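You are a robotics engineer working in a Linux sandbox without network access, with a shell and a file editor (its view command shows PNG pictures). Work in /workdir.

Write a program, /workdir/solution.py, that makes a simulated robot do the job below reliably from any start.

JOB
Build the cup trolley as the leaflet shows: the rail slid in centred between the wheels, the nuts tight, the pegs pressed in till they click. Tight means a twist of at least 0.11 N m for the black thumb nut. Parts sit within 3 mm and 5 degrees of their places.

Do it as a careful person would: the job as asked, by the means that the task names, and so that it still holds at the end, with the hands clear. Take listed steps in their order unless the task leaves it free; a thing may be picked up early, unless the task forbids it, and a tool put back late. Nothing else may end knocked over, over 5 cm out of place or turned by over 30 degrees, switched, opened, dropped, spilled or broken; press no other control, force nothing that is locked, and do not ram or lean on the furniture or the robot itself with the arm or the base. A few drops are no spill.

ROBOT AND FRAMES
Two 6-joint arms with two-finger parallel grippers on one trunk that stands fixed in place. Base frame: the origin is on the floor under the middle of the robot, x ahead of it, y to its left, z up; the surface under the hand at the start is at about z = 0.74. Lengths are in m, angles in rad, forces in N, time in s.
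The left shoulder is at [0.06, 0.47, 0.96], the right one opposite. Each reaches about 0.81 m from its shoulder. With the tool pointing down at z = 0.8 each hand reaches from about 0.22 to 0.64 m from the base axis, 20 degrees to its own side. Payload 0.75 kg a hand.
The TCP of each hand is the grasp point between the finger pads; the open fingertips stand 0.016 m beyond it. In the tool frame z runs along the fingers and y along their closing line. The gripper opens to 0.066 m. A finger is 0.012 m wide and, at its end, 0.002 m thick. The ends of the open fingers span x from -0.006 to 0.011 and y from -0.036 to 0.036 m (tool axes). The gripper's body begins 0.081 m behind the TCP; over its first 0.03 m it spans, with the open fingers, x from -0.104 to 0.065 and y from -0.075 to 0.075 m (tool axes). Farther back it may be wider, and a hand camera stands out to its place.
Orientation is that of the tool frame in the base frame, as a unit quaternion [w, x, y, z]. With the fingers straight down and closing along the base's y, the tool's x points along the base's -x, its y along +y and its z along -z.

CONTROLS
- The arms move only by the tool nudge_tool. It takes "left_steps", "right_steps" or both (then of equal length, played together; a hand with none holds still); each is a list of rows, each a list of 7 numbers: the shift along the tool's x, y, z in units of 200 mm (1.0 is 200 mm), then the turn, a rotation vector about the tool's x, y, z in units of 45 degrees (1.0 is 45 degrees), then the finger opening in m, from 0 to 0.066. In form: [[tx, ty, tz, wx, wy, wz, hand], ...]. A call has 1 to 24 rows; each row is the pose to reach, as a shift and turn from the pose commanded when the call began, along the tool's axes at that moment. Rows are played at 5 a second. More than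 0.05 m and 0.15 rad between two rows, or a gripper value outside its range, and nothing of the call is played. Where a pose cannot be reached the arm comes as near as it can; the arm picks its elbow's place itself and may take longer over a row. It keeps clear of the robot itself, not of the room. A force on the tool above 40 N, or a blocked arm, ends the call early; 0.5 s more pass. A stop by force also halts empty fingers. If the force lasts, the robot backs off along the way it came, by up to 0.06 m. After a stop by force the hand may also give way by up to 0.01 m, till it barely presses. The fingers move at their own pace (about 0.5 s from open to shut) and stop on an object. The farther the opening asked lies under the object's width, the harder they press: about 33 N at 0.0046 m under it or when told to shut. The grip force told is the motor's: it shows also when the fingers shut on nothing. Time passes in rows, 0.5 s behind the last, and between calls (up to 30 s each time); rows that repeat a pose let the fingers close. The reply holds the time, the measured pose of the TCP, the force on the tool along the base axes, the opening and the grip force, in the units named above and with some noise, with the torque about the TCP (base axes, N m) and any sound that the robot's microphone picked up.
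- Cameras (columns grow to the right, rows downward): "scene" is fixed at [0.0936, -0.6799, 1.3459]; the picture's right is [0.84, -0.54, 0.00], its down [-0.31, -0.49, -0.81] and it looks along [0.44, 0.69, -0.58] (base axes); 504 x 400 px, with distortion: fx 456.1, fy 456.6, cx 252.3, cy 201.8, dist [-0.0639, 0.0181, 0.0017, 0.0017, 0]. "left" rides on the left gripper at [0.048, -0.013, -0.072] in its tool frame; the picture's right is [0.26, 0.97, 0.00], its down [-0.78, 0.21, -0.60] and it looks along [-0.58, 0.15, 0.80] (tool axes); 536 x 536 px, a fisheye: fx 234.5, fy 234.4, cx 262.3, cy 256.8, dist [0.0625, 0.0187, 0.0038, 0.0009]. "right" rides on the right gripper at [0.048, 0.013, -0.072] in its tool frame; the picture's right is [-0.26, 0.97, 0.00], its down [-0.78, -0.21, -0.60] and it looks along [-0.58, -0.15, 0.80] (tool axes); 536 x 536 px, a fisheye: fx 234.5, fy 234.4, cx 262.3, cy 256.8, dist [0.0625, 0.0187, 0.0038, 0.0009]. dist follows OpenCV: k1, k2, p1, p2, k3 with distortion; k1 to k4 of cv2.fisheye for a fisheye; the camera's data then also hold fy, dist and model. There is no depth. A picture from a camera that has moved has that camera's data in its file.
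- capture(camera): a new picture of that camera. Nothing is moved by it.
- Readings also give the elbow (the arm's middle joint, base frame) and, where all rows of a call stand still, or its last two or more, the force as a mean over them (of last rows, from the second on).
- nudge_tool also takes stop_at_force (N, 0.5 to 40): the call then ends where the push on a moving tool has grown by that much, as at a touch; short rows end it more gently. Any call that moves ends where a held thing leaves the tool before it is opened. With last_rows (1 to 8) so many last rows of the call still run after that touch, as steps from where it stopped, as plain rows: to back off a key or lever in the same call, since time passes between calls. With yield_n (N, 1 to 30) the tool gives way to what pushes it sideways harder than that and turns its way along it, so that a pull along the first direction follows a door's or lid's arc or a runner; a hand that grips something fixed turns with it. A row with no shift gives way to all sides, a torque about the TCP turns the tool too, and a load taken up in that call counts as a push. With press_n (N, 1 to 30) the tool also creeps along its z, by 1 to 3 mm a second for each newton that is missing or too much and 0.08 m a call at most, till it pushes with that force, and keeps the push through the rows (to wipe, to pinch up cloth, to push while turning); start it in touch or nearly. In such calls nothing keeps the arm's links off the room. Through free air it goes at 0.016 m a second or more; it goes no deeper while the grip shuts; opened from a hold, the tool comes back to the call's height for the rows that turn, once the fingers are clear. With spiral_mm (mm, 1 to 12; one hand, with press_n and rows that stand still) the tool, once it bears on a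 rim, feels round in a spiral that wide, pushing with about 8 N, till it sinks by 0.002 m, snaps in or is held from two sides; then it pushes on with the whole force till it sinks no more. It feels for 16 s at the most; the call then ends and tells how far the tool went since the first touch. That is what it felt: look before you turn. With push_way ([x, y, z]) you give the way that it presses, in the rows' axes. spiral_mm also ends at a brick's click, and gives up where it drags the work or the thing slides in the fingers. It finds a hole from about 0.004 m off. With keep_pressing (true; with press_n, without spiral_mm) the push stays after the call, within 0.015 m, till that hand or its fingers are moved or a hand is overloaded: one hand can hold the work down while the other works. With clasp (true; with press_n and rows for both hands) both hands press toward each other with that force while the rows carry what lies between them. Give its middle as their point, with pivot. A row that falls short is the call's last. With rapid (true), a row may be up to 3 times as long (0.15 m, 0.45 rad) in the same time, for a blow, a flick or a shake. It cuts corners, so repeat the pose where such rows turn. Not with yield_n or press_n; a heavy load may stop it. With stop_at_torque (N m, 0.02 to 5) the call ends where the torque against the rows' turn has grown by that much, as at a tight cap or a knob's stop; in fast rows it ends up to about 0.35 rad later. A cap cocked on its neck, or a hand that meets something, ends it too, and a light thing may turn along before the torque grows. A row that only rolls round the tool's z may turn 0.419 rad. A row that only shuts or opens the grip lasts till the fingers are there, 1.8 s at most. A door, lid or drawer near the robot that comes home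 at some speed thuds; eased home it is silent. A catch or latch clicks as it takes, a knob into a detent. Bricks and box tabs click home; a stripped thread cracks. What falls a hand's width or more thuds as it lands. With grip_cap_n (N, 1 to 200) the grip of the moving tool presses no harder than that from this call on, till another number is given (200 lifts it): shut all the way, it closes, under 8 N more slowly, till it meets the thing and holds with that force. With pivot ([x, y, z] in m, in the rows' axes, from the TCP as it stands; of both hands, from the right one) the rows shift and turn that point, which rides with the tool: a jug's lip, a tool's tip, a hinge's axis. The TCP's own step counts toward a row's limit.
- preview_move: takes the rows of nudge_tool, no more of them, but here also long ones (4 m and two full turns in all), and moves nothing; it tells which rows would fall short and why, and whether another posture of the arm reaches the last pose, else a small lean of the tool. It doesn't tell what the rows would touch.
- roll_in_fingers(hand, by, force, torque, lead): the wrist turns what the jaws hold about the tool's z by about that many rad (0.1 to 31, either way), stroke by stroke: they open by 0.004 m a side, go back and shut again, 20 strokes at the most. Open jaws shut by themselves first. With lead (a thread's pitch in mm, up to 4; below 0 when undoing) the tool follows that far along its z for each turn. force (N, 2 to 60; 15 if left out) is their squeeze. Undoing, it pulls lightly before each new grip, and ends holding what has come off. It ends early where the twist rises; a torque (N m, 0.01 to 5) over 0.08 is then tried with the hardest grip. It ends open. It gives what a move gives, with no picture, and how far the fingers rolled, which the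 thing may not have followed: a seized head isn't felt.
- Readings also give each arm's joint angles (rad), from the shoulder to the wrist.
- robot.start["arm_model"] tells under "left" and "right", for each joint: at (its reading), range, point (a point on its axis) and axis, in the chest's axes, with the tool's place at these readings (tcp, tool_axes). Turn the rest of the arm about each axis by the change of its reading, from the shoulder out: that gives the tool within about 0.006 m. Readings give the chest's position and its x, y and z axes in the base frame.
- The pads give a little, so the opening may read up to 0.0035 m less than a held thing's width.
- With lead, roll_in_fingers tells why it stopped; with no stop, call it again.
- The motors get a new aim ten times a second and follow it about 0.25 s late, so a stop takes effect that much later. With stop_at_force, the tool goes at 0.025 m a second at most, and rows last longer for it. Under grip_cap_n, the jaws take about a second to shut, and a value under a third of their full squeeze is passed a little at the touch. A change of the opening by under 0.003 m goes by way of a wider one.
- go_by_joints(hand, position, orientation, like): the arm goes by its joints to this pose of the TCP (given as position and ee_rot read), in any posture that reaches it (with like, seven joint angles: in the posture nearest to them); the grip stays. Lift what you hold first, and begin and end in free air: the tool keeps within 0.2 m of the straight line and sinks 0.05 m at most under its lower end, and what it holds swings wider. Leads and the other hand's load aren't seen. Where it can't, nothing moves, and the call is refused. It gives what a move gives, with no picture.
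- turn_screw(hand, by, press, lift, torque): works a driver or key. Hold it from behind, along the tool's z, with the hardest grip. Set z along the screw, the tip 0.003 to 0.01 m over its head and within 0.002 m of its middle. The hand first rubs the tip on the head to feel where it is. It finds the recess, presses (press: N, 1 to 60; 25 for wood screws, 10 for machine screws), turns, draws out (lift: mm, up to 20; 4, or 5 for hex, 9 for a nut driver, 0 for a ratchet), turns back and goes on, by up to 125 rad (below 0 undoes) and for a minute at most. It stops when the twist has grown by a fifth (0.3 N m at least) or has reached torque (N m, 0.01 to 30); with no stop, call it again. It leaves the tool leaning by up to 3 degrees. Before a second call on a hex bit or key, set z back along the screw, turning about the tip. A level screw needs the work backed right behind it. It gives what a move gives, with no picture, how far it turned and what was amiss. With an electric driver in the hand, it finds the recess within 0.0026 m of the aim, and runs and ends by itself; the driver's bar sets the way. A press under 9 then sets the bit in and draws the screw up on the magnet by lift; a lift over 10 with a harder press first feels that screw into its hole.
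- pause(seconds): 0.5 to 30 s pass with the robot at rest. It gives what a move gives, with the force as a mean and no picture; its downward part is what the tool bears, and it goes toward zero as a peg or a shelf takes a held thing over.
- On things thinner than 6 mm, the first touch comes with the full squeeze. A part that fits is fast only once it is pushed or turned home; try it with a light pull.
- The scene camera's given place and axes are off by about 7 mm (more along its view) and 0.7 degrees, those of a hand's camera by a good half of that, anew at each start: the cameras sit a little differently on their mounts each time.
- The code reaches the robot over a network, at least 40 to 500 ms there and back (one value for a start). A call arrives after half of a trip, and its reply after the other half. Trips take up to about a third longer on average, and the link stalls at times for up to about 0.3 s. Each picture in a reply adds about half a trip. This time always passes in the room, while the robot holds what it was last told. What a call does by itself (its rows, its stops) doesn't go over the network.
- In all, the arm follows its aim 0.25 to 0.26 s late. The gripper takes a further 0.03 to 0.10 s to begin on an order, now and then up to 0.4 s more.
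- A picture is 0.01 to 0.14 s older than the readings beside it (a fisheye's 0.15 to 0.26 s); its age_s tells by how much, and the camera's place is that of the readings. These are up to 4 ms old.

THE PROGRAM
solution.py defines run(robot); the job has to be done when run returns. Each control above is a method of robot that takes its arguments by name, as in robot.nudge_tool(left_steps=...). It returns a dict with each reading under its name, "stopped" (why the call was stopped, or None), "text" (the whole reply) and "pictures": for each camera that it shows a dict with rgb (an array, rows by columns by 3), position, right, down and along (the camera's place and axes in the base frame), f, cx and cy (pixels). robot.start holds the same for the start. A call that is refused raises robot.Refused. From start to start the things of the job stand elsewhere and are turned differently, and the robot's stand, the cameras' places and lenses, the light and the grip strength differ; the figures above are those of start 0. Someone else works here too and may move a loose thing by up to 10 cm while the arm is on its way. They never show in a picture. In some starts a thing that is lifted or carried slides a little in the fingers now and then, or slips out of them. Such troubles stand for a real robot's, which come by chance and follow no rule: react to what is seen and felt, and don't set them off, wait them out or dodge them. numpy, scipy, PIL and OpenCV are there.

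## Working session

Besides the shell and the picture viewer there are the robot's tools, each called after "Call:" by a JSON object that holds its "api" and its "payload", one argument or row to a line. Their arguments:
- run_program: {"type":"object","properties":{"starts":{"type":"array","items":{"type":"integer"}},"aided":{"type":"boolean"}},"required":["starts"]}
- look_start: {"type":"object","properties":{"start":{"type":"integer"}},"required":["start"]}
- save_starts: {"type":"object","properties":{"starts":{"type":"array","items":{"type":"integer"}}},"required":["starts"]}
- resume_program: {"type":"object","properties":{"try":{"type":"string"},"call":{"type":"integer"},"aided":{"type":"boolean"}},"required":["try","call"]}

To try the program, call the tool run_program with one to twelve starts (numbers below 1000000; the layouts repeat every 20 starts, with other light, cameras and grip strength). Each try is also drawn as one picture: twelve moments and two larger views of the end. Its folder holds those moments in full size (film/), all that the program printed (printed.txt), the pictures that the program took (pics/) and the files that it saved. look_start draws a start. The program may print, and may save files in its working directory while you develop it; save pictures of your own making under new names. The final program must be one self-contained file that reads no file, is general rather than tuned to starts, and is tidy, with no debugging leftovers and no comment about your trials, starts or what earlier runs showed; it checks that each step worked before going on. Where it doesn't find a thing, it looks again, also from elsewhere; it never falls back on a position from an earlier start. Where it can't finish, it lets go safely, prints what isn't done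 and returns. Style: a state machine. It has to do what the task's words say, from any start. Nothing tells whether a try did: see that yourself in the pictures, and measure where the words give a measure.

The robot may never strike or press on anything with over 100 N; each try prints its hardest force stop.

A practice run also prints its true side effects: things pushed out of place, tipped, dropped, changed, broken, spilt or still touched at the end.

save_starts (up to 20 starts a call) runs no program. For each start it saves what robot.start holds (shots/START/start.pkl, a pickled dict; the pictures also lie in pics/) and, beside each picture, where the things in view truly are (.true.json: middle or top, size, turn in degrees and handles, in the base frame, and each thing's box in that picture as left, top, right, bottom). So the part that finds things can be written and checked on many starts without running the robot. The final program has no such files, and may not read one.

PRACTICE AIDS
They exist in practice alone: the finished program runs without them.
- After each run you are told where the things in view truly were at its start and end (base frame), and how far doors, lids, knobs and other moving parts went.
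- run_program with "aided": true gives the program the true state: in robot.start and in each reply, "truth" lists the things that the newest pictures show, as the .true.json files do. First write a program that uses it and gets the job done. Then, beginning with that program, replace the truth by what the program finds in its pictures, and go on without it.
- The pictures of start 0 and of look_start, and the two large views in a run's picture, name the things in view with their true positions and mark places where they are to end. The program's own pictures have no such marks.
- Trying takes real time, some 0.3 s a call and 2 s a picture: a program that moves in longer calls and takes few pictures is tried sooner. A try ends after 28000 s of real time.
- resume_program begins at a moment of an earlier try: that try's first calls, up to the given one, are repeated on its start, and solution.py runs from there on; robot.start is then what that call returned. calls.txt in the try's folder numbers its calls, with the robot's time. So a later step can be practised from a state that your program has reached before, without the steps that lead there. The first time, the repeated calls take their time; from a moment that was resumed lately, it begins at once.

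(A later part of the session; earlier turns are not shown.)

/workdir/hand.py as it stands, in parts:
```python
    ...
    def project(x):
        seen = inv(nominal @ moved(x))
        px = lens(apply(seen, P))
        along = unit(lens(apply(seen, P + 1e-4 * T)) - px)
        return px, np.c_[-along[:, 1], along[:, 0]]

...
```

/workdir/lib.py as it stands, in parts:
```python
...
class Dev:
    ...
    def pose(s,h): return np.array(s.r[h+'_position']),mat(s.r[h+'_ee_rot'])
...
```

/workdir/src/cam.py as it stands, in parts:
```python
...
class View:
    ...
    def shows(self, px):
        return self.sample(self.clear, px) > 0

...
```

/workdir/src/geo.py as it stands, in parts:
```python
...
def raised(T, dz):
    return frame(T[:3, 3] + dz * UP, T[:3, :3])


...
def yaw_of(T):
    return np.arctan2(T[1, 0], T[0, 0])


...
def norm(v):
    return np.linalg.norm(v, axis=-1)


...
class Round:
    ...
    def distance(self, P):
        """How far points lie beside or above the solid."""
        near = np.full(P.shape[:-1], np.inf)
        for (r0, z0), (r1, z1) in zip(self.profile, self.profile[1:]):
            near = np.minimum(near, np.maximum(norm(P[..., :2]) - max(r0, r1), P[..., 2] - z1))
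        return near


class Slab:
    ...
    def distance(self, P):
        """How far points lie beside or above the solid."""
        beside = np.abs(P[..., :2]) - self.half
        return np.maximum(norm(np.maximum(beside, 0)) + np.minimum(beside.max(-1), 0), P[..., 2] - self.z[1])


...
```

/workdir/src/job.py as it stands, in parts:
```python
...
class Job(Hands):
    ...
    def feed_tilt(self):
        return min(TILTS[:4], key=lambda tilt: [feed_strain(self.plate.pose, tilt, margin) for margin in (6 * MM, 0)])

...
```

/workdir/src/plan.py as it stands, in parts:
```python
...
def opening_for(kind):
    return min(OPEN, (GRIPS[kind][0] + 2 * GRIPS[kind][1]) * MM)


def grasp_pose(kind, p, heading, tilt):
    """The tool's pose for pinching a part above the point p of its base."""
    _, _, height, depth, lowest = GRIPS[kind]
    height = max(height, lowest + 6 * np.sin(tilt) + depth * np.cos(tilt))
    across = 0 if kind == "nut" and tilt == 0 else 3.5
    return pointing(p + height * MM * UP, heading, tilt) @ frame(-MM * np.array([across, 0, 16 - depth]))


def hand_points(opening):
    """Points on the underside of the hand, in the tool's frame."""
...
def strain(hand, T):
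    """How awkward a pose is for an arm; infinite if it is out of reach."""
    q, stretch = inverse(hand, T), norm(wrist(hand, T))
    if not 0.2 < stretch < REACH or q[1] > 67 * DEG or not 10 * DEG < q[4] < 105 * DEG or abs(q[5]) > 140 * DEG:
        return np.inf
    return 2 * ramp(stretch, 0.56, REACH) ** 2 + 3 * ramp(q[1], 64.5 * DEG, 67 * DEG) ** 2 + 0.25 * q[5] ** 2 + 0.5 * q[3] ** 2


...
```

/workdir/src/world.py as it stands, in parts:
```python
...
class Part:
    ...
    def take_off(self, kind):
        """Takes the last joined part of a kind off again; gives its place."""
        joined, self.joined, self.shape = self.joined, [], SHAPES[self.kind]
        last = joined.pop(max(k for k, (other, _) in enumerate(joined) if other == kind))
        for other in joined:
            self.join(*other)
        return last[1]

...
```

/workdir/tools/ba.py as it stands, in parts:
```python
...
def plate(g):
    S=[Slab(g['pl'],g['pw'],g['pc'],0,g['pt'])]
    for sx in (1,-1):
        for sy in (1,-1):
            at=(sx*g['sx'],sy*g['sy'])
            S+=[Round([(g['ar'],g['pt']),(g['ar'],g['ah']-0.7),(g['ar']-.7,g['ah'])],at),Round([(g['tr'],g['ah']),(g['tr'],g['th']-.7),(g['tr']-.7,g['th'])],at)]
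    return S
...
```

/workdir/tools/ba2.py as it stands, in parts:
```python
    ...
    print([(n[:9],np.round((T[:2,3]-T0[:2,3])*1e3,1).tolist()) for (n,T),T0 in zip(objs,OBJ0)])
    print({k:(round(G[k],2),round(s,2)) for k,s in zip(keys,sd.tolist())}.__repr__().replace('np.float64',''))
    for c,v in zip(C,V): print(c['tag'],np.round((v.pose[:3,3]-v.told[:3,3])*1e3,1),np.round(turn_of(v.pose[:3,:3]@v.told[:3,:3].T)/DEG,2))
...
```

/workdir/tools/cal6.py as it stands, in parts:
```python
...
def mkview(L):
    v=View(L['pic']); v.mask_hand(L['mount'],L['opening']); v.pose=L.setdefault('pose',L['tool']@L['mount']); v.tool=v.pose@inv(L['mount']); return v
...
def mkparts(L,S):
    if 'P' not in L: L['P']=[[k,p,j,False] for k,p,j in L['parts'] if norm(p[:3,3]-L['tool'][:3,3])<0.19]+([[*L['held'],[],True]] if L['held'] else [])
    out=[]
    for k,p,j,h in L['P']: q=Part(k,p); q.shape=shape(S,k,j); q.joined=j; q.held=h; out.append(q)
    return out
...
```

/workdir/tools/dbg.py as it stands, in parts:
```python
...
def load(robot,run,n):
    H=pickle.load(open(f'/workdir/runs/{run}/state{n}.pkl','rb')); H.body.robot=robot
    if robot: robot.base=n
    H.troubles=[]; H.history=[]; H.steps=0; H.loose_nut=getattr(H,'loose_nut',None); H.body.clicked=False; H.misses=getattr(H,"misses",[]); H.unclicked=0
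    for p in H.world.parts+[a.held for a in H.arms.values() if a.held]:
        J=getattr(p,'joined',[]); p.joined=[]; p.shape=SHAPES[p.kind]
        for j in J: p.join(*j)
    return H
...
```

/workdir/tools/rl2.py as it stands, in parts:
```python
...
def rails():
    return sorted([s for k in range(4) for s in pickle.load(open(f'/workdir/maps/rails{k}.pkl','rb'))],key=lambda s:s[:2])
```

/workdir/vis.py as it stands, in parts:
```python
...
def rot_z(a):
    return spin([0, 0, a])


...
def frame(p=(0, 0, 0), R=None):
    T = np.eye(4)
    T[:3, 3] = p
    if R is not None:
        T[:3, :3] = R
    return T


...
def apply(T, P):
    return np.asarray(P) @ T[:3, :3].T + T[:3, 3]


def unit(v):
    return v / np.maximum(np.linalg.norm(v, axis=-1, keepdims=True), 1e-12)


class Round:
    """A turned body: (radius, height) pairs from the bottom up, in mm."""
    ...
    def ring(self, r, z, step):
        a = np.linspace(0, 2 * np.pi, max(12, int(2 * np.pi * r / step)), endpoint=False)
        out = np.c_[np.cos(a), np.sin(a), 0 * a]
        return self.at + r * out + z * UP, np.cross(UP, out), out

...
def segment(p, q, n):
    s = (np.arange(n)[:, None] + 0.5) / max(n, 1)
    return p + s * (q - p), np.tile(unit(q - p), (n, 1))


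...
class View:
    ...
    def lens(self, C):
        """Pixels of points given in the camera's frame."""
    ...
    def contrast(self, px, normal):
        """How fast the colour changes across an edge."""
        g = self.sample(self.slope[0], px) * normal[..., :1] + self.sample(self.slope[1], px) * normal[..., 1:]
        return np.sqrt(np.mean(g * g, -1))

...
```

View /workdir/v/a.png

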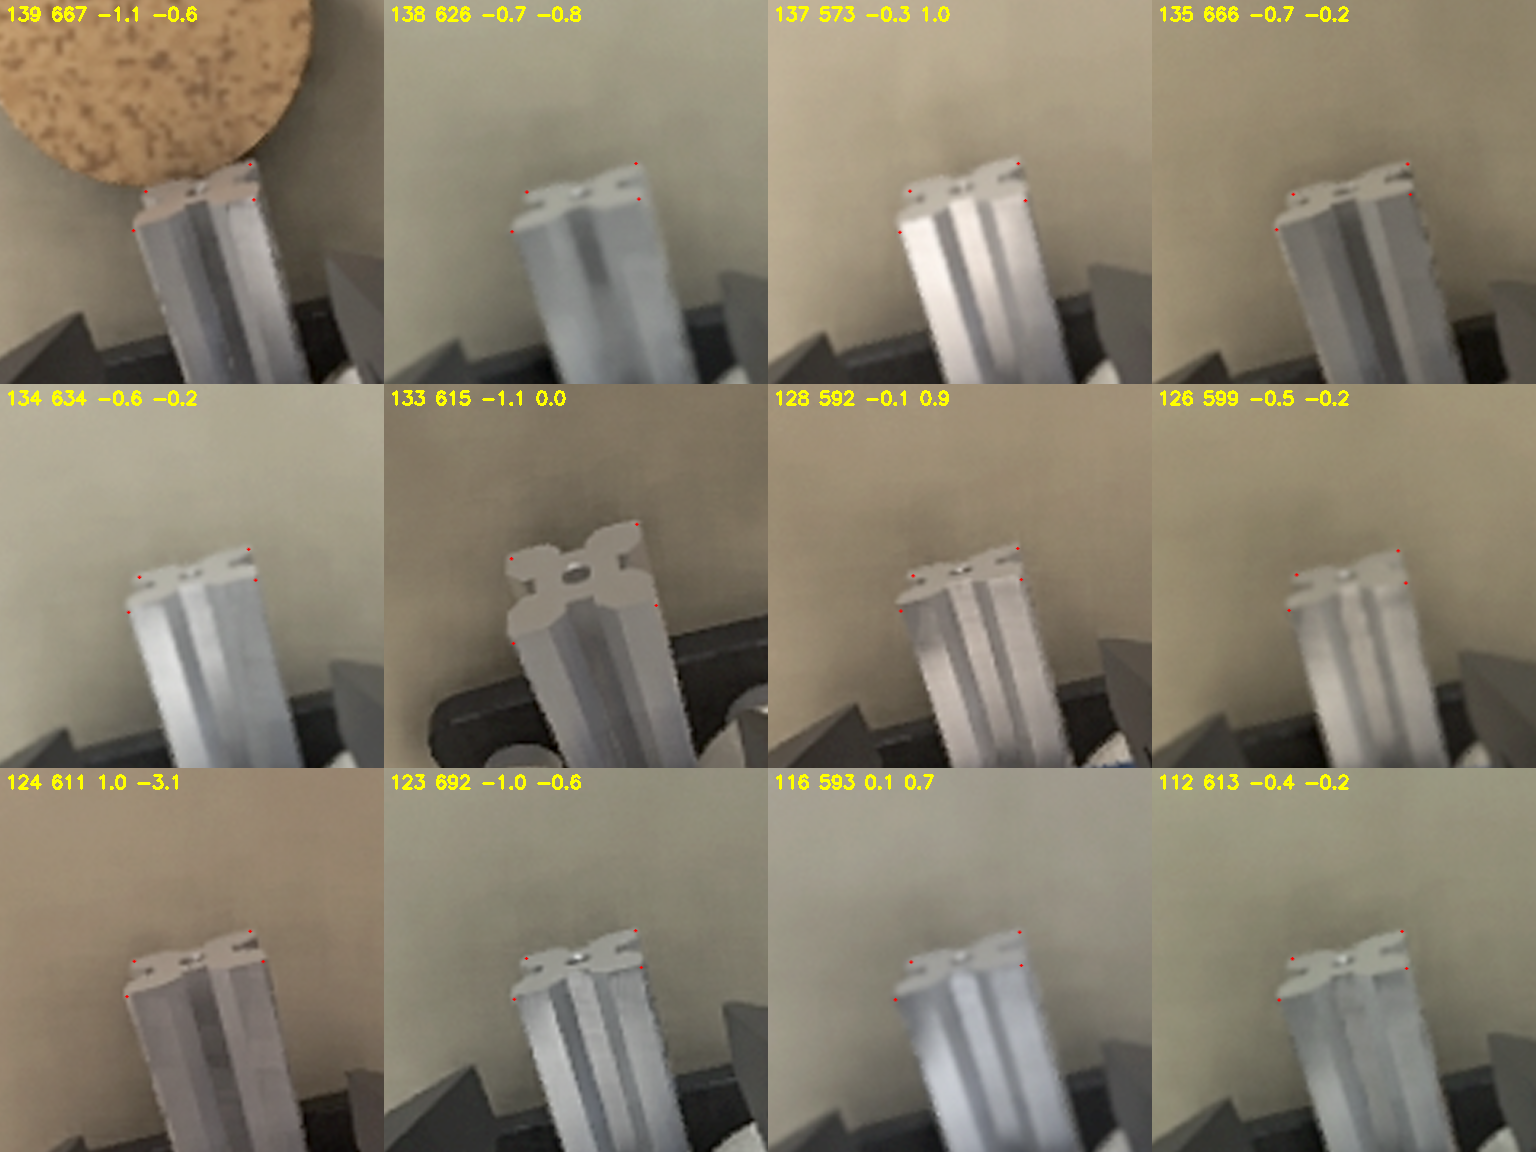

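```bash
cd /workdir; export PYTHONPATH=$PYTHONPATH:/workdir/tools OMP_NUM_THREADS=1 OPENBLAS_NUM_THREADS=1
cat > /tmp/r9.py <<'E'
from rl2 import *
S=rails()
side=np.array([(-9.8,10),(-5.2,10),(-2,7.3),(-2,6),(2,6),(2,7.3),(5.2,10),(9.8,10)])*MM
def face(step=0.4*MM):
    out=[]
    for k in range(4):
        Q=np.c_[np.zeros(len(side)),side@rot_z(k*np.pi/2)[:2,:2]]
        out+=[segment(p,q,int(norm(q-p)/step)) for p,q in zip(Q,Q[1:])]
    P,T=Round.ring(2.1*MM,0,step)[:2]; out.append((P[:,::-1],T[:,::-1]))
    return [np.vstack([o[k] for o in out]) for k in (0,1)]
P,T=face()
def scan(v,end,mode):
    xs=np.arange(-14,14.01,0.2)*MM; ys=np.arange(-1,1.01,0.5)*MM
    seen=inv(v.pose)@end
    px,normal=v.project(seen,P,T); ax=unit(v.lens(apply(seen,P+[1e-4,0,0]))-px)
    ln=norm(v.lens(apply(seen,P+1e-4*T))-px); w=ln*np.abs(np.sum(normal*ax,1)); w/=w.sum()
    sh=np.stack(np.meshgrid(xs,ys,[0],indexing='ij'),-1).reshape(len(xs),len(ys),1,3)
    px=v.lens(apply(seen,P+sh))
    c=v.contrast(px,normal if mode[0]=='n' else ax)
    f={'s':np.sqrt(np.minimum(c,10)),'l':np.log1p(c),'c':np.minimum(c,4)}[mode[1]]
    sc=((f*v.shows(px))@w).max(1); k=sc.argmax(); far=np.abs(xs-xs[k])>1.5*MM
    return xs[k],sc[k],sc[far].max(),np.median(sc),sc
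R={}
for i,(d,n,e,t,pic,l) in enumerate(S):
    Pp=mkparts(l); plate=[p for p in Pp if p.kind=='plate'][0]; v=mkview(pic,l); seat=plate.take_off('rail')
    end=plate.pose@frame((seat[0,3]-0.11,0,seat[2,3]+0.01))
    for mode in ('ns','nl','nc','as','al','ac'):
        x,*r=scan(v,end,mode); R.setdefault(mode,[]).append(((x+seat[0,3])/MM-t,r[0],r[1],r[2],(x+seat[0,3])/MM,x/MM))
for m,r in R.items():
    r=np.array(r); ok=np.isfinite(r[:,0]); print(m,'mean %.2f sd %.2f max %.2f'%(r[ok,0].mean(),r[ok,0].std(),np.abs(r[ok,0]-r[ok,0].mean()).max()),'score',np.round(np.percentile(r[:,1],[0,5,50]),2),'margin',np.round(np.percentile(r[:,1]/r[:,2],[0,5,50]),2),np.round(np.percentile(r[:,1]/r[:,3],[0,5,50]),2),'x',r[:,5].min(),r[:,5].max())
    print('   ',[(S[i][0][-3:],S[i][1],round(r[i,0],1)) for i in np.where(np.abs(r[:,0]-r[ok,0].mean())>0.9)[0]])
print([(s[0][-3:],s[1],s[2],round(r[4],1)) for s,r in zip(S,R['al']) if np.isnan(s[3])])
E
python3 /tmp/r9.py | sed 's/np.float64//g'
```

```text
ns mean -0.40 sd 0.33 max 0.79 score [2.4 2.5 2.9] margin [1.2 1.3 1.4] [1.7 1.9 2.3] x -3.600000000000037 6.799999999999926
    []
nl mean -0.41 sd 0.33 max 0.79 score [1.9 2.  2.5] margin [1.2 1.4 1.5] [1.8 1.9 2.6] x -3.600000000000037 6.799999999999926
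    []
nc mean -0.37 sd 0.36 max 0.82 score [3.5 3.7 3.9] margin [1.1 1.2 1.4] [1.6 1.8 2.4] x -3.600000000000037 6.799999999999926
    []
as mean -0.41 sd 0.34 max 0.99 score [2.4 2.5 2.9] margin [1.1 1.3 1.4] [1.8 2.  2.5] x -3.600000000000037 6.799999999999926
    [('t79', 655, (-1.4))]
al mean -0.41 sd 0.33 max 0.98 score [1.8 2.  2.4] margin [1.2 1.4 1.5] [2.  2.2 2.9] x -3.600000000000037 6.799999999999926
    [('t79', 655, (-1.4))]
ac mean -0.41 sd 0.35 max 0.79 score [3.4 3.6 3.8] margin [1.1 1.3 1.4] [1.7 2.  2.8] x -3.600000000000037 6.799999999999926
    []
[('t74', 247, -2.0, (-2.0)), ('t79', 252, 1.7, (1.9)), ('110', 259, 1.8, (4.8)), ('110', 267, 3.7, (3.9)), ('116', 196, -1.6, (-1.6)), ('116', 585, -1.6, (-1.6)), ('134', 260, -2.2, (-2.5)), ('134', 267, -2.2, (-2.3))]
```

```bash
cd /workdir; cat src/plan.py
```

```text
from motion import *


# ---------------------------------------------------------------- where the hand may stand

REACH, UPRIGHT, FARTHEST = 0.592, 0.582, 0.73  # from the shoulder: of the wrist, and of upright and of tilted fingers
DETOUR = 20
TILTS = np.array([0, 10, 18, 25, 31, 37, 43, 48]) * DEG
HEADINGS = np.arange(24) * 15 * DEG
GRIPS = {  # in mm: width, room on each side, height of the pinch, its depth in the fingers, lowest place of the tips
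    "plate": (57.9, 4, 47, 7, 40), "axle": (9.7, 9, 25, 10, 14),
    "spacer": (16.6, 7, 5, 3.5, 1.5), "wheel": (36, 6, 8, 5, 1.5),
    "rail": (20, 7, 11, 8, 2), "deck": (39.4, 8, 18, 6, 11.5), "nut": (20, 7, 8.5, 5.5, 2),
    "pad": (55.6, 5.2, 10, 7, 2.5), "peg": (12, 4, 32, 8, 20)}


def opening_for(kind):
    return min(OPEN, (GRIPS[kind][0] + 2 * GRIPS[kind][1]) * MM)


def grasp_pose(kind, p, heading, tilt):
    """The tool's pose for pinching a part above the point p of its base."""
    _, _, height, depth, lowest = GRIPS[kind]
    height = max(height, lowest + 6 * np.sin(tilt) + depth * np.cos(tilt))
    across = 0 if kind == "nut" and tilt == 0 else 3.5
    return pointing(p + height * MM * UP, heading, tilt) @ frame(-MM * np.array([across, 0, 16 - depth]))


def hand_points(opening):
    """Points on the underside of the hand, in the tool's frame."""
    cuts = np.array([(16, -5, 11, 0, 3), (0, -7, 13, 0, 10), (-20, -14, 17, 2, 19), (-40, -21, 25, 4, 25), (-60, -26, 28, 6, 25)])
    cuts = np.r_[cuts, (cuts[1:] + cuts[:-1]) / 2]
    finger = MM * np.array([(x, y, z) for z, x0, x1, y0, y1 in cuts for x in (x0, (x0 + x1) / 2, x1) for y in (y0, y1)])
    body = [(x, y, -81) for x in np.linspace(-104, 65, 15) for y in np.linspace(-75, 75, 13)]
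    body += [(x, y, z) for x in (-104, 70) for y in np.linspace(-75, 75, 5) for z in (-115, -160)]
    body += [(x, y, -66) for x in (40, 52, 64) for y in (-24, -8, 8, 24)]
    return np.vstack(both_fingers(finger, opening) + [MM * np.array(body)])


def underside(part):
    """Points on the underside of a part, in its own frame."""
    P = np.c_[bench_grid((-0.12, -0.056), (0.121, 0.057), 8 * MM).reshape(-1, 2), np.zeros(31 * 15)]
    return P[part.shape.distance(P) < 4 * MM]


def clearances(P, things):
    """For each of several sets of points, how near it comes to each thing."""
    low, high = P.reshape(-1, 3).min(0)[:2], P.reshape(-1, 3).max(0)[:2]
    near = [thing for thing in things if not isinstance(thing, Part)
            or norm(thing.xy - np.clip(thing.xy, low, high)) < thing.radius + 0.02]
    return np.array([thing.distance(P).min(-1) for thing in near])


def strain(hand, T):
    """How awkward a pose is for an arm; infinite if it is out of reach."""
    q, stretch = inverse(hand, T), norm(wrist(hand, T))
    if not 0.2 < stretch < REACH or q[1] > 67 * DEG or not 10 * DEG < q[4] < 105 * DEG or abs(q[5]) > 140 * DEG:
        return np.inf
    return 2 * ramp(stretch, 0.56, REACH) ** 2 + 3 * ramp(q[1], 64.5 * DEG, 67 * DEG) ** 2 + 0.25 * q[5] ** 2 + 0.5 * q[3] ** 2


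def stance_cost(hand, poses, points, things):
    """The cost of each of some poses of the tool, by reach, tilt and the room round the hand."""
    costs = np.array([max(strain(hand, T), strain(hand, raised(T, 0.07)))
                      + 2.5 * (np.arccos(np.clip(-T[2, 2], -1, 1)) / (30 * DEG)) ** 2 for T in poses])
    able = np.flatnonzero(np.isfinite(costs))
    if len(able):
        P = np.array([apply(poses[k], points) for k in able])
        room = clearances(P, things)
        costs[able] += np.sum(4 * ramp(room, 12 * MM, 0) ** 2 + 30 * ramp(room, 1 * MM, -4 * MM), 0)
        costs[able[(room[-1] < -2 * MM) | (P[..., 2].min(1) < TABLE - MM)]] = np.inf
    return costs


def stance_costs(hand, kind, base, things, tilts=TILTS, headings=HEADINGS):
    """The cost of pinching a part that has a pose, for each tilt and heading of the tool in the part's frame."""
    poses = [base @ grasp_pose(kind, np.zeros(3), heading, tilt) for tilt in tilts for heading in headings]
    return stance_cost(hand, poses, hand_points(opening_for(kind)), things).reshape(len(tilts), len(headings))


Move = namedtuple("Move", "cost hand grip grasp goal", defaults=[None] * 4)


def holds(part):
    """The grips, spots and headings for pinching a part; the plate across the two studs at one end, or by one axle."""
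    if part.kind == "plate":
        return [("plate", spot * (1, 0, 0), HEADINGS[::12]) for spot in STUDS[::2]] + [
            ("axle", spot, HEADINGS) for spot in STUDS if not part.has("wheel")]
    if part.kind == "rail":
        return [("rail", np.array([-RAIL_GRIP, 0, 0]), HEADINGS[:1])]
    return [(part.kind, np.zeros(3), HEADINGS)]


def best_move(part, goal, things, tilts=TILTS):
    """The easiest way for one hand to pick a part up and take it to a pose; the ground is the last of the things."""
    best, others = Move(np.inf), [thing for thing in things if thing is not part]
    for hand in SIDE:
        for grip, spot, headings in holds(part):
            start = stance_costs(hand, grip, part.pose @ frame(spot), others, tilts, headings) + 25 * (grip == "axle")
            for end in [goal, goal @ frame(R=rot_z(np.pi))][:1 + (part.kind == "deck")]:
                if start.min() >= best.cost:
                    break
                finish = stance_costs(hand, grip, end @ frame(spot), others, tilts, headings)
                costs = start + (finish.min(1, keepdims=True) if part.kind in ROUND else finish)
                i, j = np.unravel_index(costs.argmin(), costs.shape)
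                if part.kind in ROUND:
                    end = end @ frame(R=rot_z(headings[finish[i].argmin()] - headings[j]))
                if costs[i, j] < best.cost:
                    best = Move(costs[i, j], hand, grip, grasp_pose(grip, spot, headings[j], tilts[i]), end)
    return best


def free_places(part, things, ground, reserved):
    """Poses on the table where a part would have room, away from reserved points."""
    xy = bench_grid((0.26, -0.36), (0.6, 0.33), 0.02).reshape(-1, 2)
    yaw = yaw_of(part.pose)
    P = at_height(xy, 0)[:, None] + underside(part)[::1 if part.kind in ROUND else 3] @ rot_z(yaw).T
    room = np.min([thing.distance(P).min(1) for thing in things if thing is not part], 0)
    room = np.minimum(room, ground.cells(ground.inside, P[..., :2]).min(1) - 0.01)
    if len(reserved):
        room = np.minimum(room, cKDTree(reserved[:, :2]).query(P[..., :2])[0].min(1) + 0.01)
    return [(on_table(*p, yaw), 4 * ramp(d, 0.04, 0.02)) for p, d in zip(xy, room) if d > 0.02]


def best_stop(part, goal, things, ground, reserved, tilts=TILTS):
    """A move to a free place from which the part can be taken on to its goal, at worst by a second stop; before it, the cost."""
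    others, offers = [thing for thing in things if thing is not part], []
    givers = {hand: min(stance_costs(hand, grip, part.pose @ frame(spot), others, TILTS, headings).min()
                        for grip, spot, headings in holds(part)) for hand in SIDE}
    takers = [hand for hand in SIDE if np.isfinite(stance_costs(hand, part.kind, goal, [ground], tilts).min())]
    for place, cost in free_places(part, things, ground, reserved):
        far = {hand: norm(place[:2, 3] - shoulder(hand)[:2]) for hand in SIDE}
        give = [givers[hand] + 12 * ramp(far[hand], 0.58, 0.72) ** 2 for hand in SIDE if far[hand] < FARTHEST]
        take = [8 * ramp(far[hand], 0.52, 0.62) + DETOUR * (far[hand] > UPRIGHT + HAND * np.sin(tilts[-1]))
                for hand in takers if far[hand] < FARTHEST]
        if give and take:
            offers.append((cost + min(give) + min(take) + 6 * norm(place[:2, 3] - part.xy), cost, place))
    best, tried = (np.inf, Move(np.inf)), []
    for _, cost, place in sorted(offers, key=lambda offer: offer[0]):
        if len(tried) < (5 if best[0] < DETOUR else 25) and all(norm(place[:2, 3] - xy) > 0.035 for xy in tried):
            tried.append(place[:2, 3])
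            first = best_move(part, place, things)
            if first.cost + cost < best[0]:
                again = DETOUR + min(stance_costs(hand, part.kind, place, others).min() for hand in takers)
                cost += first.cost + min(again, best_move(Part(part.kind, place), goal, others, tilts).cost)
                best = (cost, first) if cost < best[0] else best
    return best


def way_over(A, B, hand, points, things, margin, step):
    """Poses from A to B: straight up, across as low as is safe, and straight down."""
    start, end = inverse(hand, A), inverse(hand, B)
    n = 2 + int(max(norm(B[:3, 3] - A[:3, 3]) / step, np.abs(end - start).max() / (3.5 * step)))
    across = [frame(p, forward(hand, q)[:3, :3]) for p, q in zip(np.linspace(A[:3, 3], B[:3, 3], n), np.linspace(start, end, n))]
    for height in np.arange(min(A[2, 3], B[2, 3]), TABLE + 0.3, 0.01):
        level = [raised(T, max(0, height - T[2, 3])) for T in across]
        P = np.array([apply(T, points) for T in level])
        P = np.vstack([P, (P[1:] + P[:-1]) / 2])
        if min(clearances(P, things).min(), P[..., 2].min() - TABLE) > margin:
            break
    return line(A, level[0], step) + level[1:] + line(level[-1], B, step)


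# ---------------------------------------------------------------- where the trolley is built

CHEST = 0.185
RAIL_GRIP, RAIL_START = 42 * MM, -0.197
BOTHER = {"holder": np.inf, "deck": 25, "rail": 25, "pad": 3, "nut": 3, "spacer": 3, "wheel": 3}


def zone(pose, x0, x1, half):
    """Points on the table that fill a strip along a pose's x."""
    xy = bench_grid((x0, -half), (x1 + MM, half + MM), half / round(half / 0.008)).reshape(-1, 2)
    return apply(pose, np.c_[xy, np.zeros(len(xy))])


def stand(station, margin):
    """The table under the finished trolley."""
    return np.vstack([zone(station, -0.076 - margin, 0.076 + margin, 0.05 + margin),
                      zone(station, -0.11 - margin, 0.11 + margin, 0.01 + margin)])


def lane(station, margin):
    """The table under the rail as it comes in."""
    return zone(station, RAIL_START - 0.11 - margin, -0.08, 0.02 + margin)


def slide_way(start, station, bend=0.0):
    """The plate's poses as it slides to the station, turning as little as may be; the way may be bent to one side."""
    turn = wrapped(yaw_of(station) - yaw_of(start), np.pi)
    way = line(start, on_table(*station[:2, 3], yaw_of(start) + turn), 0.012 / (1 + abs(bend)), 0.1)
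    aside = np.r_[bend * np.cross(UP, gap(start, station)[:3]), 0, 0, 0]
    return [nudged(T, aside * np.sin(np.pi * k / len(way))) for k, T in enumerate(way, 1)]


def track(way, margin):
    """The table over which the plate slides."""
    under = zone(frame(), -0.075 - margin, 0.075 + margin, 0.042 + margin)
    return np.vstack([apply(T, under) for T in way])


def in_the_way(way, station, parts, margin):
    """The parts that lie on the plate's way or where the trolley is to stand, or would be left where the rail comes in."""
    taken, feed = np.vstack([stand(station, margin), track(way, 0.7 * margin)]), lane(station, margin)

    def lies_on(part, P):
        P = P[norm(P[:, :2] - part.xy) < part.radius]
        return len(P) and part.distance(P).min() < 0

    return [part for part in parts if part.kind in BOTHER
            and (lies_on(part, taken) or part.kind not in ("spacer", "wheel", "rail") and lies_on(part, feed))]


def best_way(start, station, parts, ground, margin):
    """The plate's way to a station for which least has to be moved aside; before it, its cost."""
    def bother(way):
        return sum(BOTHER[part.kind] for part in in_the_way(way, station, parts, margin))

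    least, best = bother([station]), (np.inf, None)
    for bend in (0, 0.1, -0.1, 0.2, -0.2, 0.35, -0.35):
        cost, way = 20 * abs(bend), slide_way(start, station, bend)
        if cost + least < best[0] and (not bend or ground.cells(ground.inside, track(way, 0)[:, :2]).min() > 4 * MM):
            best = min(best, (cost + bother(way), way), key=lambda offer: offer[0])
    return best


def lean_costs(hand, P, margin, most):
    """What it costs to tilt the tool so far that it reaches points."""
    far = norm(P[:, :2] - shoulder(hand)[:2]) + margin
    lean = np.arcsin(ramp(far, UPRIGHT, UPRIGHT + HAND))
    return np.where(lean <= most, 0.6 * ramp(far, 0.555, UPRIGHT) + 2 * (lean / (30 * DEG)) ** 2, np.inf)


def station_strain(station, margin):
    """How hard the work is at a station: wheels and rail come from the right, deck, nuts and pegs from the left."""
    studs, around = apply(station, STUDS), apply(station, np.r_[PEG_HOLES, -PEG_HOLES])
    wheels = np.minimum(lean_costs("right", studs, margin, 34 * DEG), 3.5 + lean_costs("left", studs, margin, 30 * DEG))
    nuts = np.minimum(lean_costs("left", studs, margin, 0), 4 + lean_costs("right", studs, margin, 0))
    pegs = np.minimum(lean_costs("left", around, margin, 25 * DEG), 3 + lean_costs("right", around, margin, 25 * DEG))
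    deck = min(lean_costs("left", station[None, :3, 3], margin, 25 * DEG)[0], 25)
    cost = 2 * wheels.sum() + deck + nuts.sum() + pegs.sum()
    if not np.isfinite(cost) or lane(station, margin)[:, 0].min() < CHEST + 2 * margin:
        return np.inf
    return cost + min(feed_strain(station, tilt, margin) for tilt in TILTS[:4])


def feed_strain(station, tilt, margin):
    """How hard it is for the right arm to bring the rail in with a tilt of the tool."""
    return 4 * (tilt / (30 * DEG)) ** 2 + max(
        strain("right", grasp_pose("rail", apply(station, (x, 0, 0.019)), yaw_of(station), tilt))
        for x in (RAIL_START - RAIL_GRIP, -0.08 + 2.5 * margin))


def choose_station(plate, world, ground):
    """The place for the plate that makes the work easiest."""
    places = [on_table(x, y, yaw) for x in np.arange(0.30, 0.49, 0.01) for y in np.arange(-0.17, 0.19, 0.01)
              for yaw in np.arange(40, 151, 10) * DEG]
    best = (np.inf, None)
    for cost, place in sorted(((station_strain(place, 8 * MM), place) for place in places), key=lambda offer: offer[0]):
        inside = ground.cells(ground.inside, zone(place, -0.076, 0.076, 0.05)[:, :2]).min()
        cost += 6 * ramp(inside, 0.05, 0.015) ** 2
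        if cost < best[0] and inside > 0.012 and ground.distance(lane(place, 0.015)).min() > 0:
            cost += best_way(plate.pose, place, world.parts, ground, 16 * MM)[0]
            cost += sum(3 * ramp(peg.distance(stand(place, 0)).min(), 0.05, 0.015) for peg in world.of_kind("peg"))
            best = min(best, (cost, place), key=lambda offer: offer[0])
    if best[1] is None:
        raise Trouble("there is no room to build the trolley")
    return best[1]
```

```bash
cd /workdir; cat src/survey.py; grep -n 'pad' runs/034_start139/log.txt | cut -c1-200 | head -20
```

```text
from world import *


# ---------------------------------------------------------------- the first look round

SURE, LIKELY = 0.8, 0.62


def pair_up(world, marks, search, gate):
    """Gives each mark the part that it shows, after the common shift that explains most marks."""
    places = [mark.pose()[:2, 3] for mark in marks]
    offers = [(k, part, part.xy - places[k]) for k, mark in enumerate(marks) for part in world.of_kind(mark.kind)
              if norm(part.xy - places[k]) < search + 3 * gate]
    best, chosen = -1, {}
    for anchor, _, shift in [o for o in offers if norm(o[2]) < search] + [(None, None, np.zeros(2))]:
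        pairs, worth = {}, -(norm(shift) / max(search, MM)) ** 2 / 2
        for k, part, d in sorted(offers, key=lambda o: norm(o[2] - shift)):
            slack = gate * (2.5 if LOOKS[part.kind][2] else 1)
            slack += 0 if anchor is None else 0.08 * norm(places[k] - places[anchor])
            if norm(d - shift) < slack and k not in pairs and part not in pairs.values():
                pairs[k] = part
                worth += marks[k].score ** 3 * (1 - (norm(d - shift) / slack) ** 2 / 2)
        if worth > best:
            best, chosen = worth, pairs
    for k, mark in enumerate(marks):
        mark.part = chosen.get(k)


def map_marks(world, views, search):
    """Puts on the map whatever the views' colours show, one view after the other."""
    def fit(reaches):
        world.solve(views, [mark for view in views for mark in view.marks if mark.part], reaches)

    def adopt(view):
        for mark in view.marks:
            if mark.part is None and mark.score > SURE:
                mark.part = world.add(Part(mark.kind, mark.pose()), 3 * LOOSE)

    for view in views:
        for mark in view.marks:
            mark.part = None
    for view in views:
        pair_up(world, [mark for mark in view.marks if mark.score > SURE - 0.1], search, 0.009)
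        fit((20, 10, 5))
        pair_up(world, view.marks, 0, 0.009)
        adopt(view)
        fit((5, 3))
    for _ in range(2):
        for part in world.parts[::-1]:
            twins = [other for other in world.of_kind(part.kind) if other is not part]
            if any(norm(other.xy - part.xy) < 0.8 * MM * LOOKS[part.kind][0][1] for other in twins):
                world.remove(part)
        for view in views:
            pair_up(world, view.marks, 0, 0.009)
        fit((4, 3, 2))


def tape_line(views):
    """The yellow tape that marks off the other kit, as y at x = 0.45 and its slope."""
    xy = bench_grid((0.25, 0.2), (0.68, 0.6))
    seen, tape = np.zeros((2,) + xy.shape[:2])
    for view in views:
        px = view.pixels(at_height(xy, 0))
        seen += view.shows(px)
        tape += view.shows(px) * classes(view.sample(view.colours, px))["tape"]
    tape = cv2.blur(tape / np.maximum(seen, 1), (5, 1))
    lines = []
    for slope in np.arange(-0.3, 0.31, 0.02):
        steps = np.round(slope * (xy[:, 0, 0] - 0.45) / CELL).astype(int)
        along = np.mean([np.roll(row, -step) for row, step in zip(tape, steps)], 0)
        lines.append((along.max(), xy[0, along.argmax(), 1], slope))
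    strength, y, slope = max(lines)
    return (y, slope) if strength > 0.25 else (BENCH[1, 1], 0.0)


class Ground:
    """Where the table was seen bare, and how high what stands elsewhere may be."""

    def __init__(self, views):
        self.xy = bench_grid()
        votes = np.zeros(self.xy.shape[:2])
        for view in views:
            px = view.pixels(at_height(self.xy, 0))
            look = classes(view.sample(view.colours, px))
            near = norm(at_height(self.xy, 0) - view.pose[:3, 3]) < 0.55
            votes = np.maximum(votes, view.shows(px) * near * np.maximum(look["table"], look["tape"]))
        self.bare = cv2.medianBlur((votes > 0.6).astype(np.uint8), 3)
        self.tape = tape_line(views)

    def cells(self, image, xy):
        at = np.clip(np.round((xy - BENCH[0]) / CELL).astype(int), 0, np.array(image.shape) - 1)
        return image[at[..., 0], at[..., 1]]

    def bare_round(self, part):
        """The share of bare table round a part."""
        P = at_height(bench_grid(part.xy - 0.13, part.xy + 0.13, 3 * MM), 0)
        return self.cells(self.bare, P[np.abs(part.distance(P) - 10 * MM) < 4 * MM][:, :2]).mean()

    def raise_walls(self, parts):
        """What is neither bare table nor a part, far back or beyond the tape, is taken to stand tall."""
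        covered = np.min([part.distance(at_height(self.xy, 0)) for part in parts], 0) < 8 * MM
        self.table = cv2.morphologyEx(self.bare | covered, cv2.MORPH_CLOSE, np.ones((7, 7), np.uint8))
        self.inside = CELL * cv2.distanceTransform(np.uint8(self.table * (self.ours(self.xy) > 0)), cv2.DIST_L2, 5)
        before = self.table[np.abs(self.xy[:, 0, 0] - 0.42) < 0.14].mean(0) > 0.6
        back = (self.table == 0) & (self.xy[..., 0] > 0.56) & (self.ours(self.xy) > -0.1) & (before | (self.xy[..., 1] > 0))
        run = np.zeros(back.shape, np.float32)
        for k in range(1, len(run)):
            run[k] = back[k] * (run[k - 1] + CELL)
        walls = np.maximum(np.minimum(2.5 * run, 0.22), 0.07 * (self.table == 0) * (self.ours(self.xy) < 0))
        self.walls = cv2.dilate(walls.astype(np.float32), np.ones((3, 11), np.uint8))

    def distance(self, P):
        """How far points lie over the leaflet and the other kit."""
        walls = self.cells(self.walls, P[..., :2])
        return np.where(walls > 0, P[..., 2] - TABLE - walls, np.inf)

    def ours(self, xy):
        """How far points lie on this side of the tape."""
        return self.tape[0] + self.tape[1] * (xy[..., 0] - 0.45) - xy[..., 1]


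def worth(part, views, outlines, known, misses):
    """How sure it is that a part is what it seems: by colour, or by its outline if it was known; less where a close look missed it."""
    scores = sorted(mark.score for view in views for mark in view.marks if mark.part is part)[::-1] + [0, 0]
    support = sorted(outline.support() for outline in outlines if outline.part is part)[::-1] + [0, 0]
    by_colour = (0.7 * scores[0] + 0.3 * scores[1]) * (0.5 + 0.3 * support[0] + 0.2 * support[1])
    missed = sum(miss.kind == part.kind and norm(miss.xy - part.xy) < 0.015 for miss in misses)
    return max(by_colour, 0.75 * support[1] * (part in known)) * 0.8 ** missed


def sift(world, worths, wanted, trolley):
    """Keeps the surest parts of each kind, and none that lies within a larger one."""
    kept = []
    for kind in ("plate", "deck", "rail", "holder", "pad", "wheel", "nut", "spacer"):
        for part in sorted(world.of_kind(kind), key=worths.get, reverse=True):
            part.worth = worths[part]  # dev
            if part in trolley or (worths[part] > 0.5 and sum(other.kind == kind for other in kept) < wanted[kind]
                                   and all(other.distance(part.pose[:3, 3]) > 4 * MM for other in kept)):
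                kept.append(part)
            else:
                world.remove(part)


def find_pegs(world, views, count):
    """Puts on the map the pegs that stand in the holder."""
    pegs = [Part("peg", holder.pose @ frame((x, 0, 0))) for holder in world.of_kind("holder") for x in PEG_ROW]
    support = {peg: max(outline.support() * ramp(len(outline.P), 10, 35) for outline in (Outline(view, peg, pegs) for view in views))
               for peg in pegs}
    for peg in sorted(pegs, key=support.get, reverse=True)[:count]:
        print(f"   peg {support[peg]:.2f}")  # dev
        if support[peg] > 0.4:
            world.add(peg, (2 * MM, 2 * MM, 0.1))


def survey(world, views, wanted, trolley, misses):
    """Finds the loose parts, the trolley if it is begun, and the arms' errors in views from above; gives the ground."""
    for part in world.of_kind("peg"):
        world.remove(part)
    known = world.parts[:]
    for part in known:
        world.add(part, (5 * MM, 5 * MM, 5 * DEG))
    for view in views:
        view.marks = [mark for mark in view.marks if not any(part.covers(mark, view) for part in trolley)]
    map_marks(world, views, 0.01 if known else 0.07)
    ground = Ground(views)
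    for part in world.parts[:]:
        if part not in known and (ground.ours(part.xy) < -0.13 or ground.bare_round(part) < 0.6):
            world.remove(part)
    for reaches in ((5, 4, 3), (3, 2, 2), (2, 2)):
        outlines = [outline for view in views for outline in world.outlines(view)]
        marks = [mark for view in views for mark in view.marks if mark.part in world.parts]
        world.solve(views, outlines + marks, reaches)
        if reaches[0] == 3:
            worths = {part: worth(part, views, outlines, known, misses) for part in world.parts}
            sift(world, {part: worths[part] * (0.8 if ground.ours(part.xy) < -15 * MM else 1) for part in worths}, wanted, trolley)
    world.commit()
    ground.raise_walls(world.parts)
    find_pegs(world, views, wanted["peg"])
    return ground


def likeness(view, part):
    """Whether a view shows a part's own colour within its outline, from 0 to 1."""
    P = Outline(view, part).P
    if len(P) < 8:
        return 0.0
    middle = (0, 0, P[:, 2].mean())
    look = classes(view.sample(view.colours, view.pixels(apply(part.pose, middle + 0.82 * (P - middle)))))
    own = {"nut": "dark", "pad": "wood", "deck": "blue", "peg": "yellow"}.get(part.kind)
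    return ramp(np.mean(look[own] if own else look["grey"] * (1 - 0.8 * look["dark"])), 0.1, 0.4)


def hunt(views, part, others):
    """Finds where a part that fell has come to rest, by edges that the other parts don't explain; gives the support."""
    for view in views:
        view.colours = colours(view)
        view.strike_out(np.vstack([view.pixels(apply(other.pose, Outline(view, other, others, 1).P)) for other in others]))
    far, turn = (0.096, 0) if part.kind in ROUND else (0.024, 10 * DEG)
    leans = [(0, 0)] if part.kind in ROUND else [(0, 0), (0, 0.1), (0, -0.1)] + [(0.2, 0), (-0.2, 0)] * (part.kind == "deck")
    offers, fits, R = [], [], rot_z(yaw_of(part.pose))
    for xy in bench_grid(part.xy - far, part.xy + far + MM, 0.024).reshape(-1, 2):
        near = min(other.distance(at_height(xy, 0)) for other in others) < part.radius
        for height in np.arange(0, 0.051, 0.0125)[:5 if near else 1]:
            for lean in leans[:None if height else 1]:
                part.pose = frame(at_height(xy, height), R @ spin((*lean, 0)))
                for outline in [Outline(view, part) for view in views[:2]]:
                    if len(outline.P) > 15:
                        score, pose = outline.search(12 * MM, turn)
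                        offers.append((score * (0.5 + likeness(outline.view, Part(part.kind, pose))), pose))
    for _, pose in sorted(offers, key=lambda offer: -offer[0])[:25]:
        part.pose = pose
        fit_alone(views, part, others, pose, np.repeat((6 * MM, 10 * DEG), 3), (9, 7, 5, 4, 3, 3, 2, 2))
        fits.append((np.mean([Outline(view, part).support() * likeness(view, part) for view in views]) * part.pose[2, 2], part.pose))
    support, part.pose = max(fits, key=lambda fit: fit[0], default=(0, part.pose))
    return support
274:== 616 pad t 1104
276: take pad [269.7 -57.5] left cost 2.2 tilt 0 head -37
277: L619 l pad 0.00 [11.  -2.2  0.1]
278:pad: the pad isn't where it was
286:missing ['pad']
296:== 667 pad t 1244
298: take pad [307.8 -64.4] left cost 2.7 tilt 10 head -24
299: L670 l pad 0.79 [1.2 0.3 0.3]
305:   pad 0.92 [ 0.2 -0.2  0.5]
307:  T plate[345,68,28]y-109t0 spacer[303,24,16]y14t0 wheel[339,129,29]y-46t0 spacer[339,130,16]y14t0 wheel[303,24,29]y114t0 spacer[388,113,16]y-38t0 wheel[352,7,29]y-134t0 spacer[352,7,16]y120t0 whe
321:  T plate[345,68,28]y-109t0 spacer[303,23,16]y14t0 wheel[339,129,29]y-46t0 spacer[339,130,16]y14t0 wheel[303,23,29]y114t0 spacer[388,113,16]y-38t0 wheel[352,7,29]y-134t0 spacer[352,7,16]y120t0 whe
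335:  T plate[345,68,28]y-109t0 spacer[303,23,16]y14t0 wheel[339,129,29]y-46t0 spacer[339,130,16]y14t0 wheel[303,23,29]y114t0 spacer[388,113,16]y-38t0 wheel[352,7,29]y-134t0 spacer[352,7,16]y120t0 whe
348:  T plate[345,68,28]y-109t0 spacer[303,23,16]y14t0 wheel[339,129,29]y-46t0 spacer[339,129,16]y14t0 wheel[303,23,29]y114t0 spacer[388,113,16]y-38t0 wheel[352,7,29]y-134t0 spacer[352,7,16]y120t0 whe
350:  T plate[345,68,28]y-109t0 spacer[303,23,16]y14t0 wheel[339,129,29]y-46t0 spacer[339,129,16]y14t0 wheel[303,23,29]y114t0 spacer[388,113,16]y-38t0 wheel[352,7,29]y-134t0 spacer[352,7,16]y120t0 whe
353:  T plate[345,68,28]y-109t0 spacer[303,23,16]y14t0 wheel[339,129,29]y-46t0 spacer[339,129,16]y14t0 wheel[303,23,29]y114t0 spacer[388,113,16]y-38t0 wheel[352,7,29]y-134t0 spacer[352,7,16]y120t0 whe
```

```bash
cd /workdir; export PYTHONPATH=$PYTHONPATH:/workdir/tools OMP_NUM_THREADS=1 OPENBLAS_NUM_THREADS=1
cat > /tmp/r10.py <<'E'
from dbg import *
import glob
for d in sorted(glob.glob('/workdir/runs/03[34]_*')):
    n=max(int(f.split('state')[-1][:-4]) for f in glob.glob(d+'/state*.pkl'))
    H=load(None,d.split('/')[-1],n); p=H.plate
    out=[]
    for tilt in TILTS[:3]:
        T=grasp_pose("rail", apply(p.pose, (0.004 - 0.098, 0, SEAT["rail"] * MM)), yaw_of(p.pose), tilt)
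        P=apply(T,hand_points(opening_for('rail'))); P=P[P[:,2]>TABLE+0.06]
        out.append((round(p.distance(P).min()*1e3),round(min(o.distance(apply(T,hand_points(0.034))).min() for o in H.world.parts if o is not p)*1e3),round(strain('right',T),1),round(strain('right',raised(T,0.035)),1)))
    print(d[-8:],len(p.has('peg')),round(H.feed_tilt()/DEG),out)
E
python3 /tmp/r10.py | sed 's/np.float64//g'
```

```text
start100 3 0 [(8, 105, (0.1), (0.1)), (12, 122, (0.1), (0.1)), (14, 134, (0.2), (0.2))]
start101 3 0 [(8, 105, (0.4), (0.4)), (12, 114, (0.5), (0.5)), (14, 123, (0.6), (0.6))]
start102 3 0 [(8, 105, (0.1), (0.1)), (12, 118, (0.1), (0.1)), (14, 126, (0.2), (0.2))]
start105 3 0 [(8, 84, (0.0), (0.0)), (12, 95, (0.0), (0.0)), (14, 103, (0.1), (0.0))]
start106 3 0 [(8, 105, (0.3), (0.3)), (12, 120, (0.5), (0.4)), (14, 132, (0.7), (0.6))]
start107 3 0 [(8, 105, (0.0), (0.0)), (12, 114, (0.0), (0.0)), (14, 123, (0.0), (0.0))]
start110 3 0 [(8, 105, (0.7), (0.7)), (12, 116, (0.9), (0.8)), (14, 126, (1.0), (1.0))]
start111 3 0 [(8, 105, (0.0), (0.0)), (12, 120, (0.1), (0.1)), (14, 130, (0.1), (0.1))]
start112 3 0 [(8, 105, (0.3), (0.3)), (12, 120, (0.5), (0.4)), (14, 130, (0.6), (0.6))]
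start116 3 0 [(8, 105, (0.3), (0.3)), (12, 120, (0.4), (0.4)), (14, 130, (0.6), (0.5))]
start123 3 0 [(8, 105, (0.2), (0.2)), (12, 120, (0.3), (0.3)), (14, 133, (0.5), (0.4))]
start124 3 0 [(8, 123, (0.1), (0.1)), (12, 140, (0.2), (0.2)), (14, 156, (0.4), (0.4))]
start126 3 0 [(8, 105, (0.5), (0.5)), (12, 118, (0.6), (0.6)), (14, 126, (0.8), (0.8))]
start128 3 0 [(8, 105, (0.4), (0.4)), (12, 116, (0.6), (0.6)), (14, 126, (0.8), (0.8))]Traceback (most recent call last):
  File "/tmp/r10.py", line 4, in <module>
    n=max(int(f.split('state')[-1][:-4]) for f in glob.glob(d+'/state*.pkl'))
ValueError: max() iterable argument is empty
```

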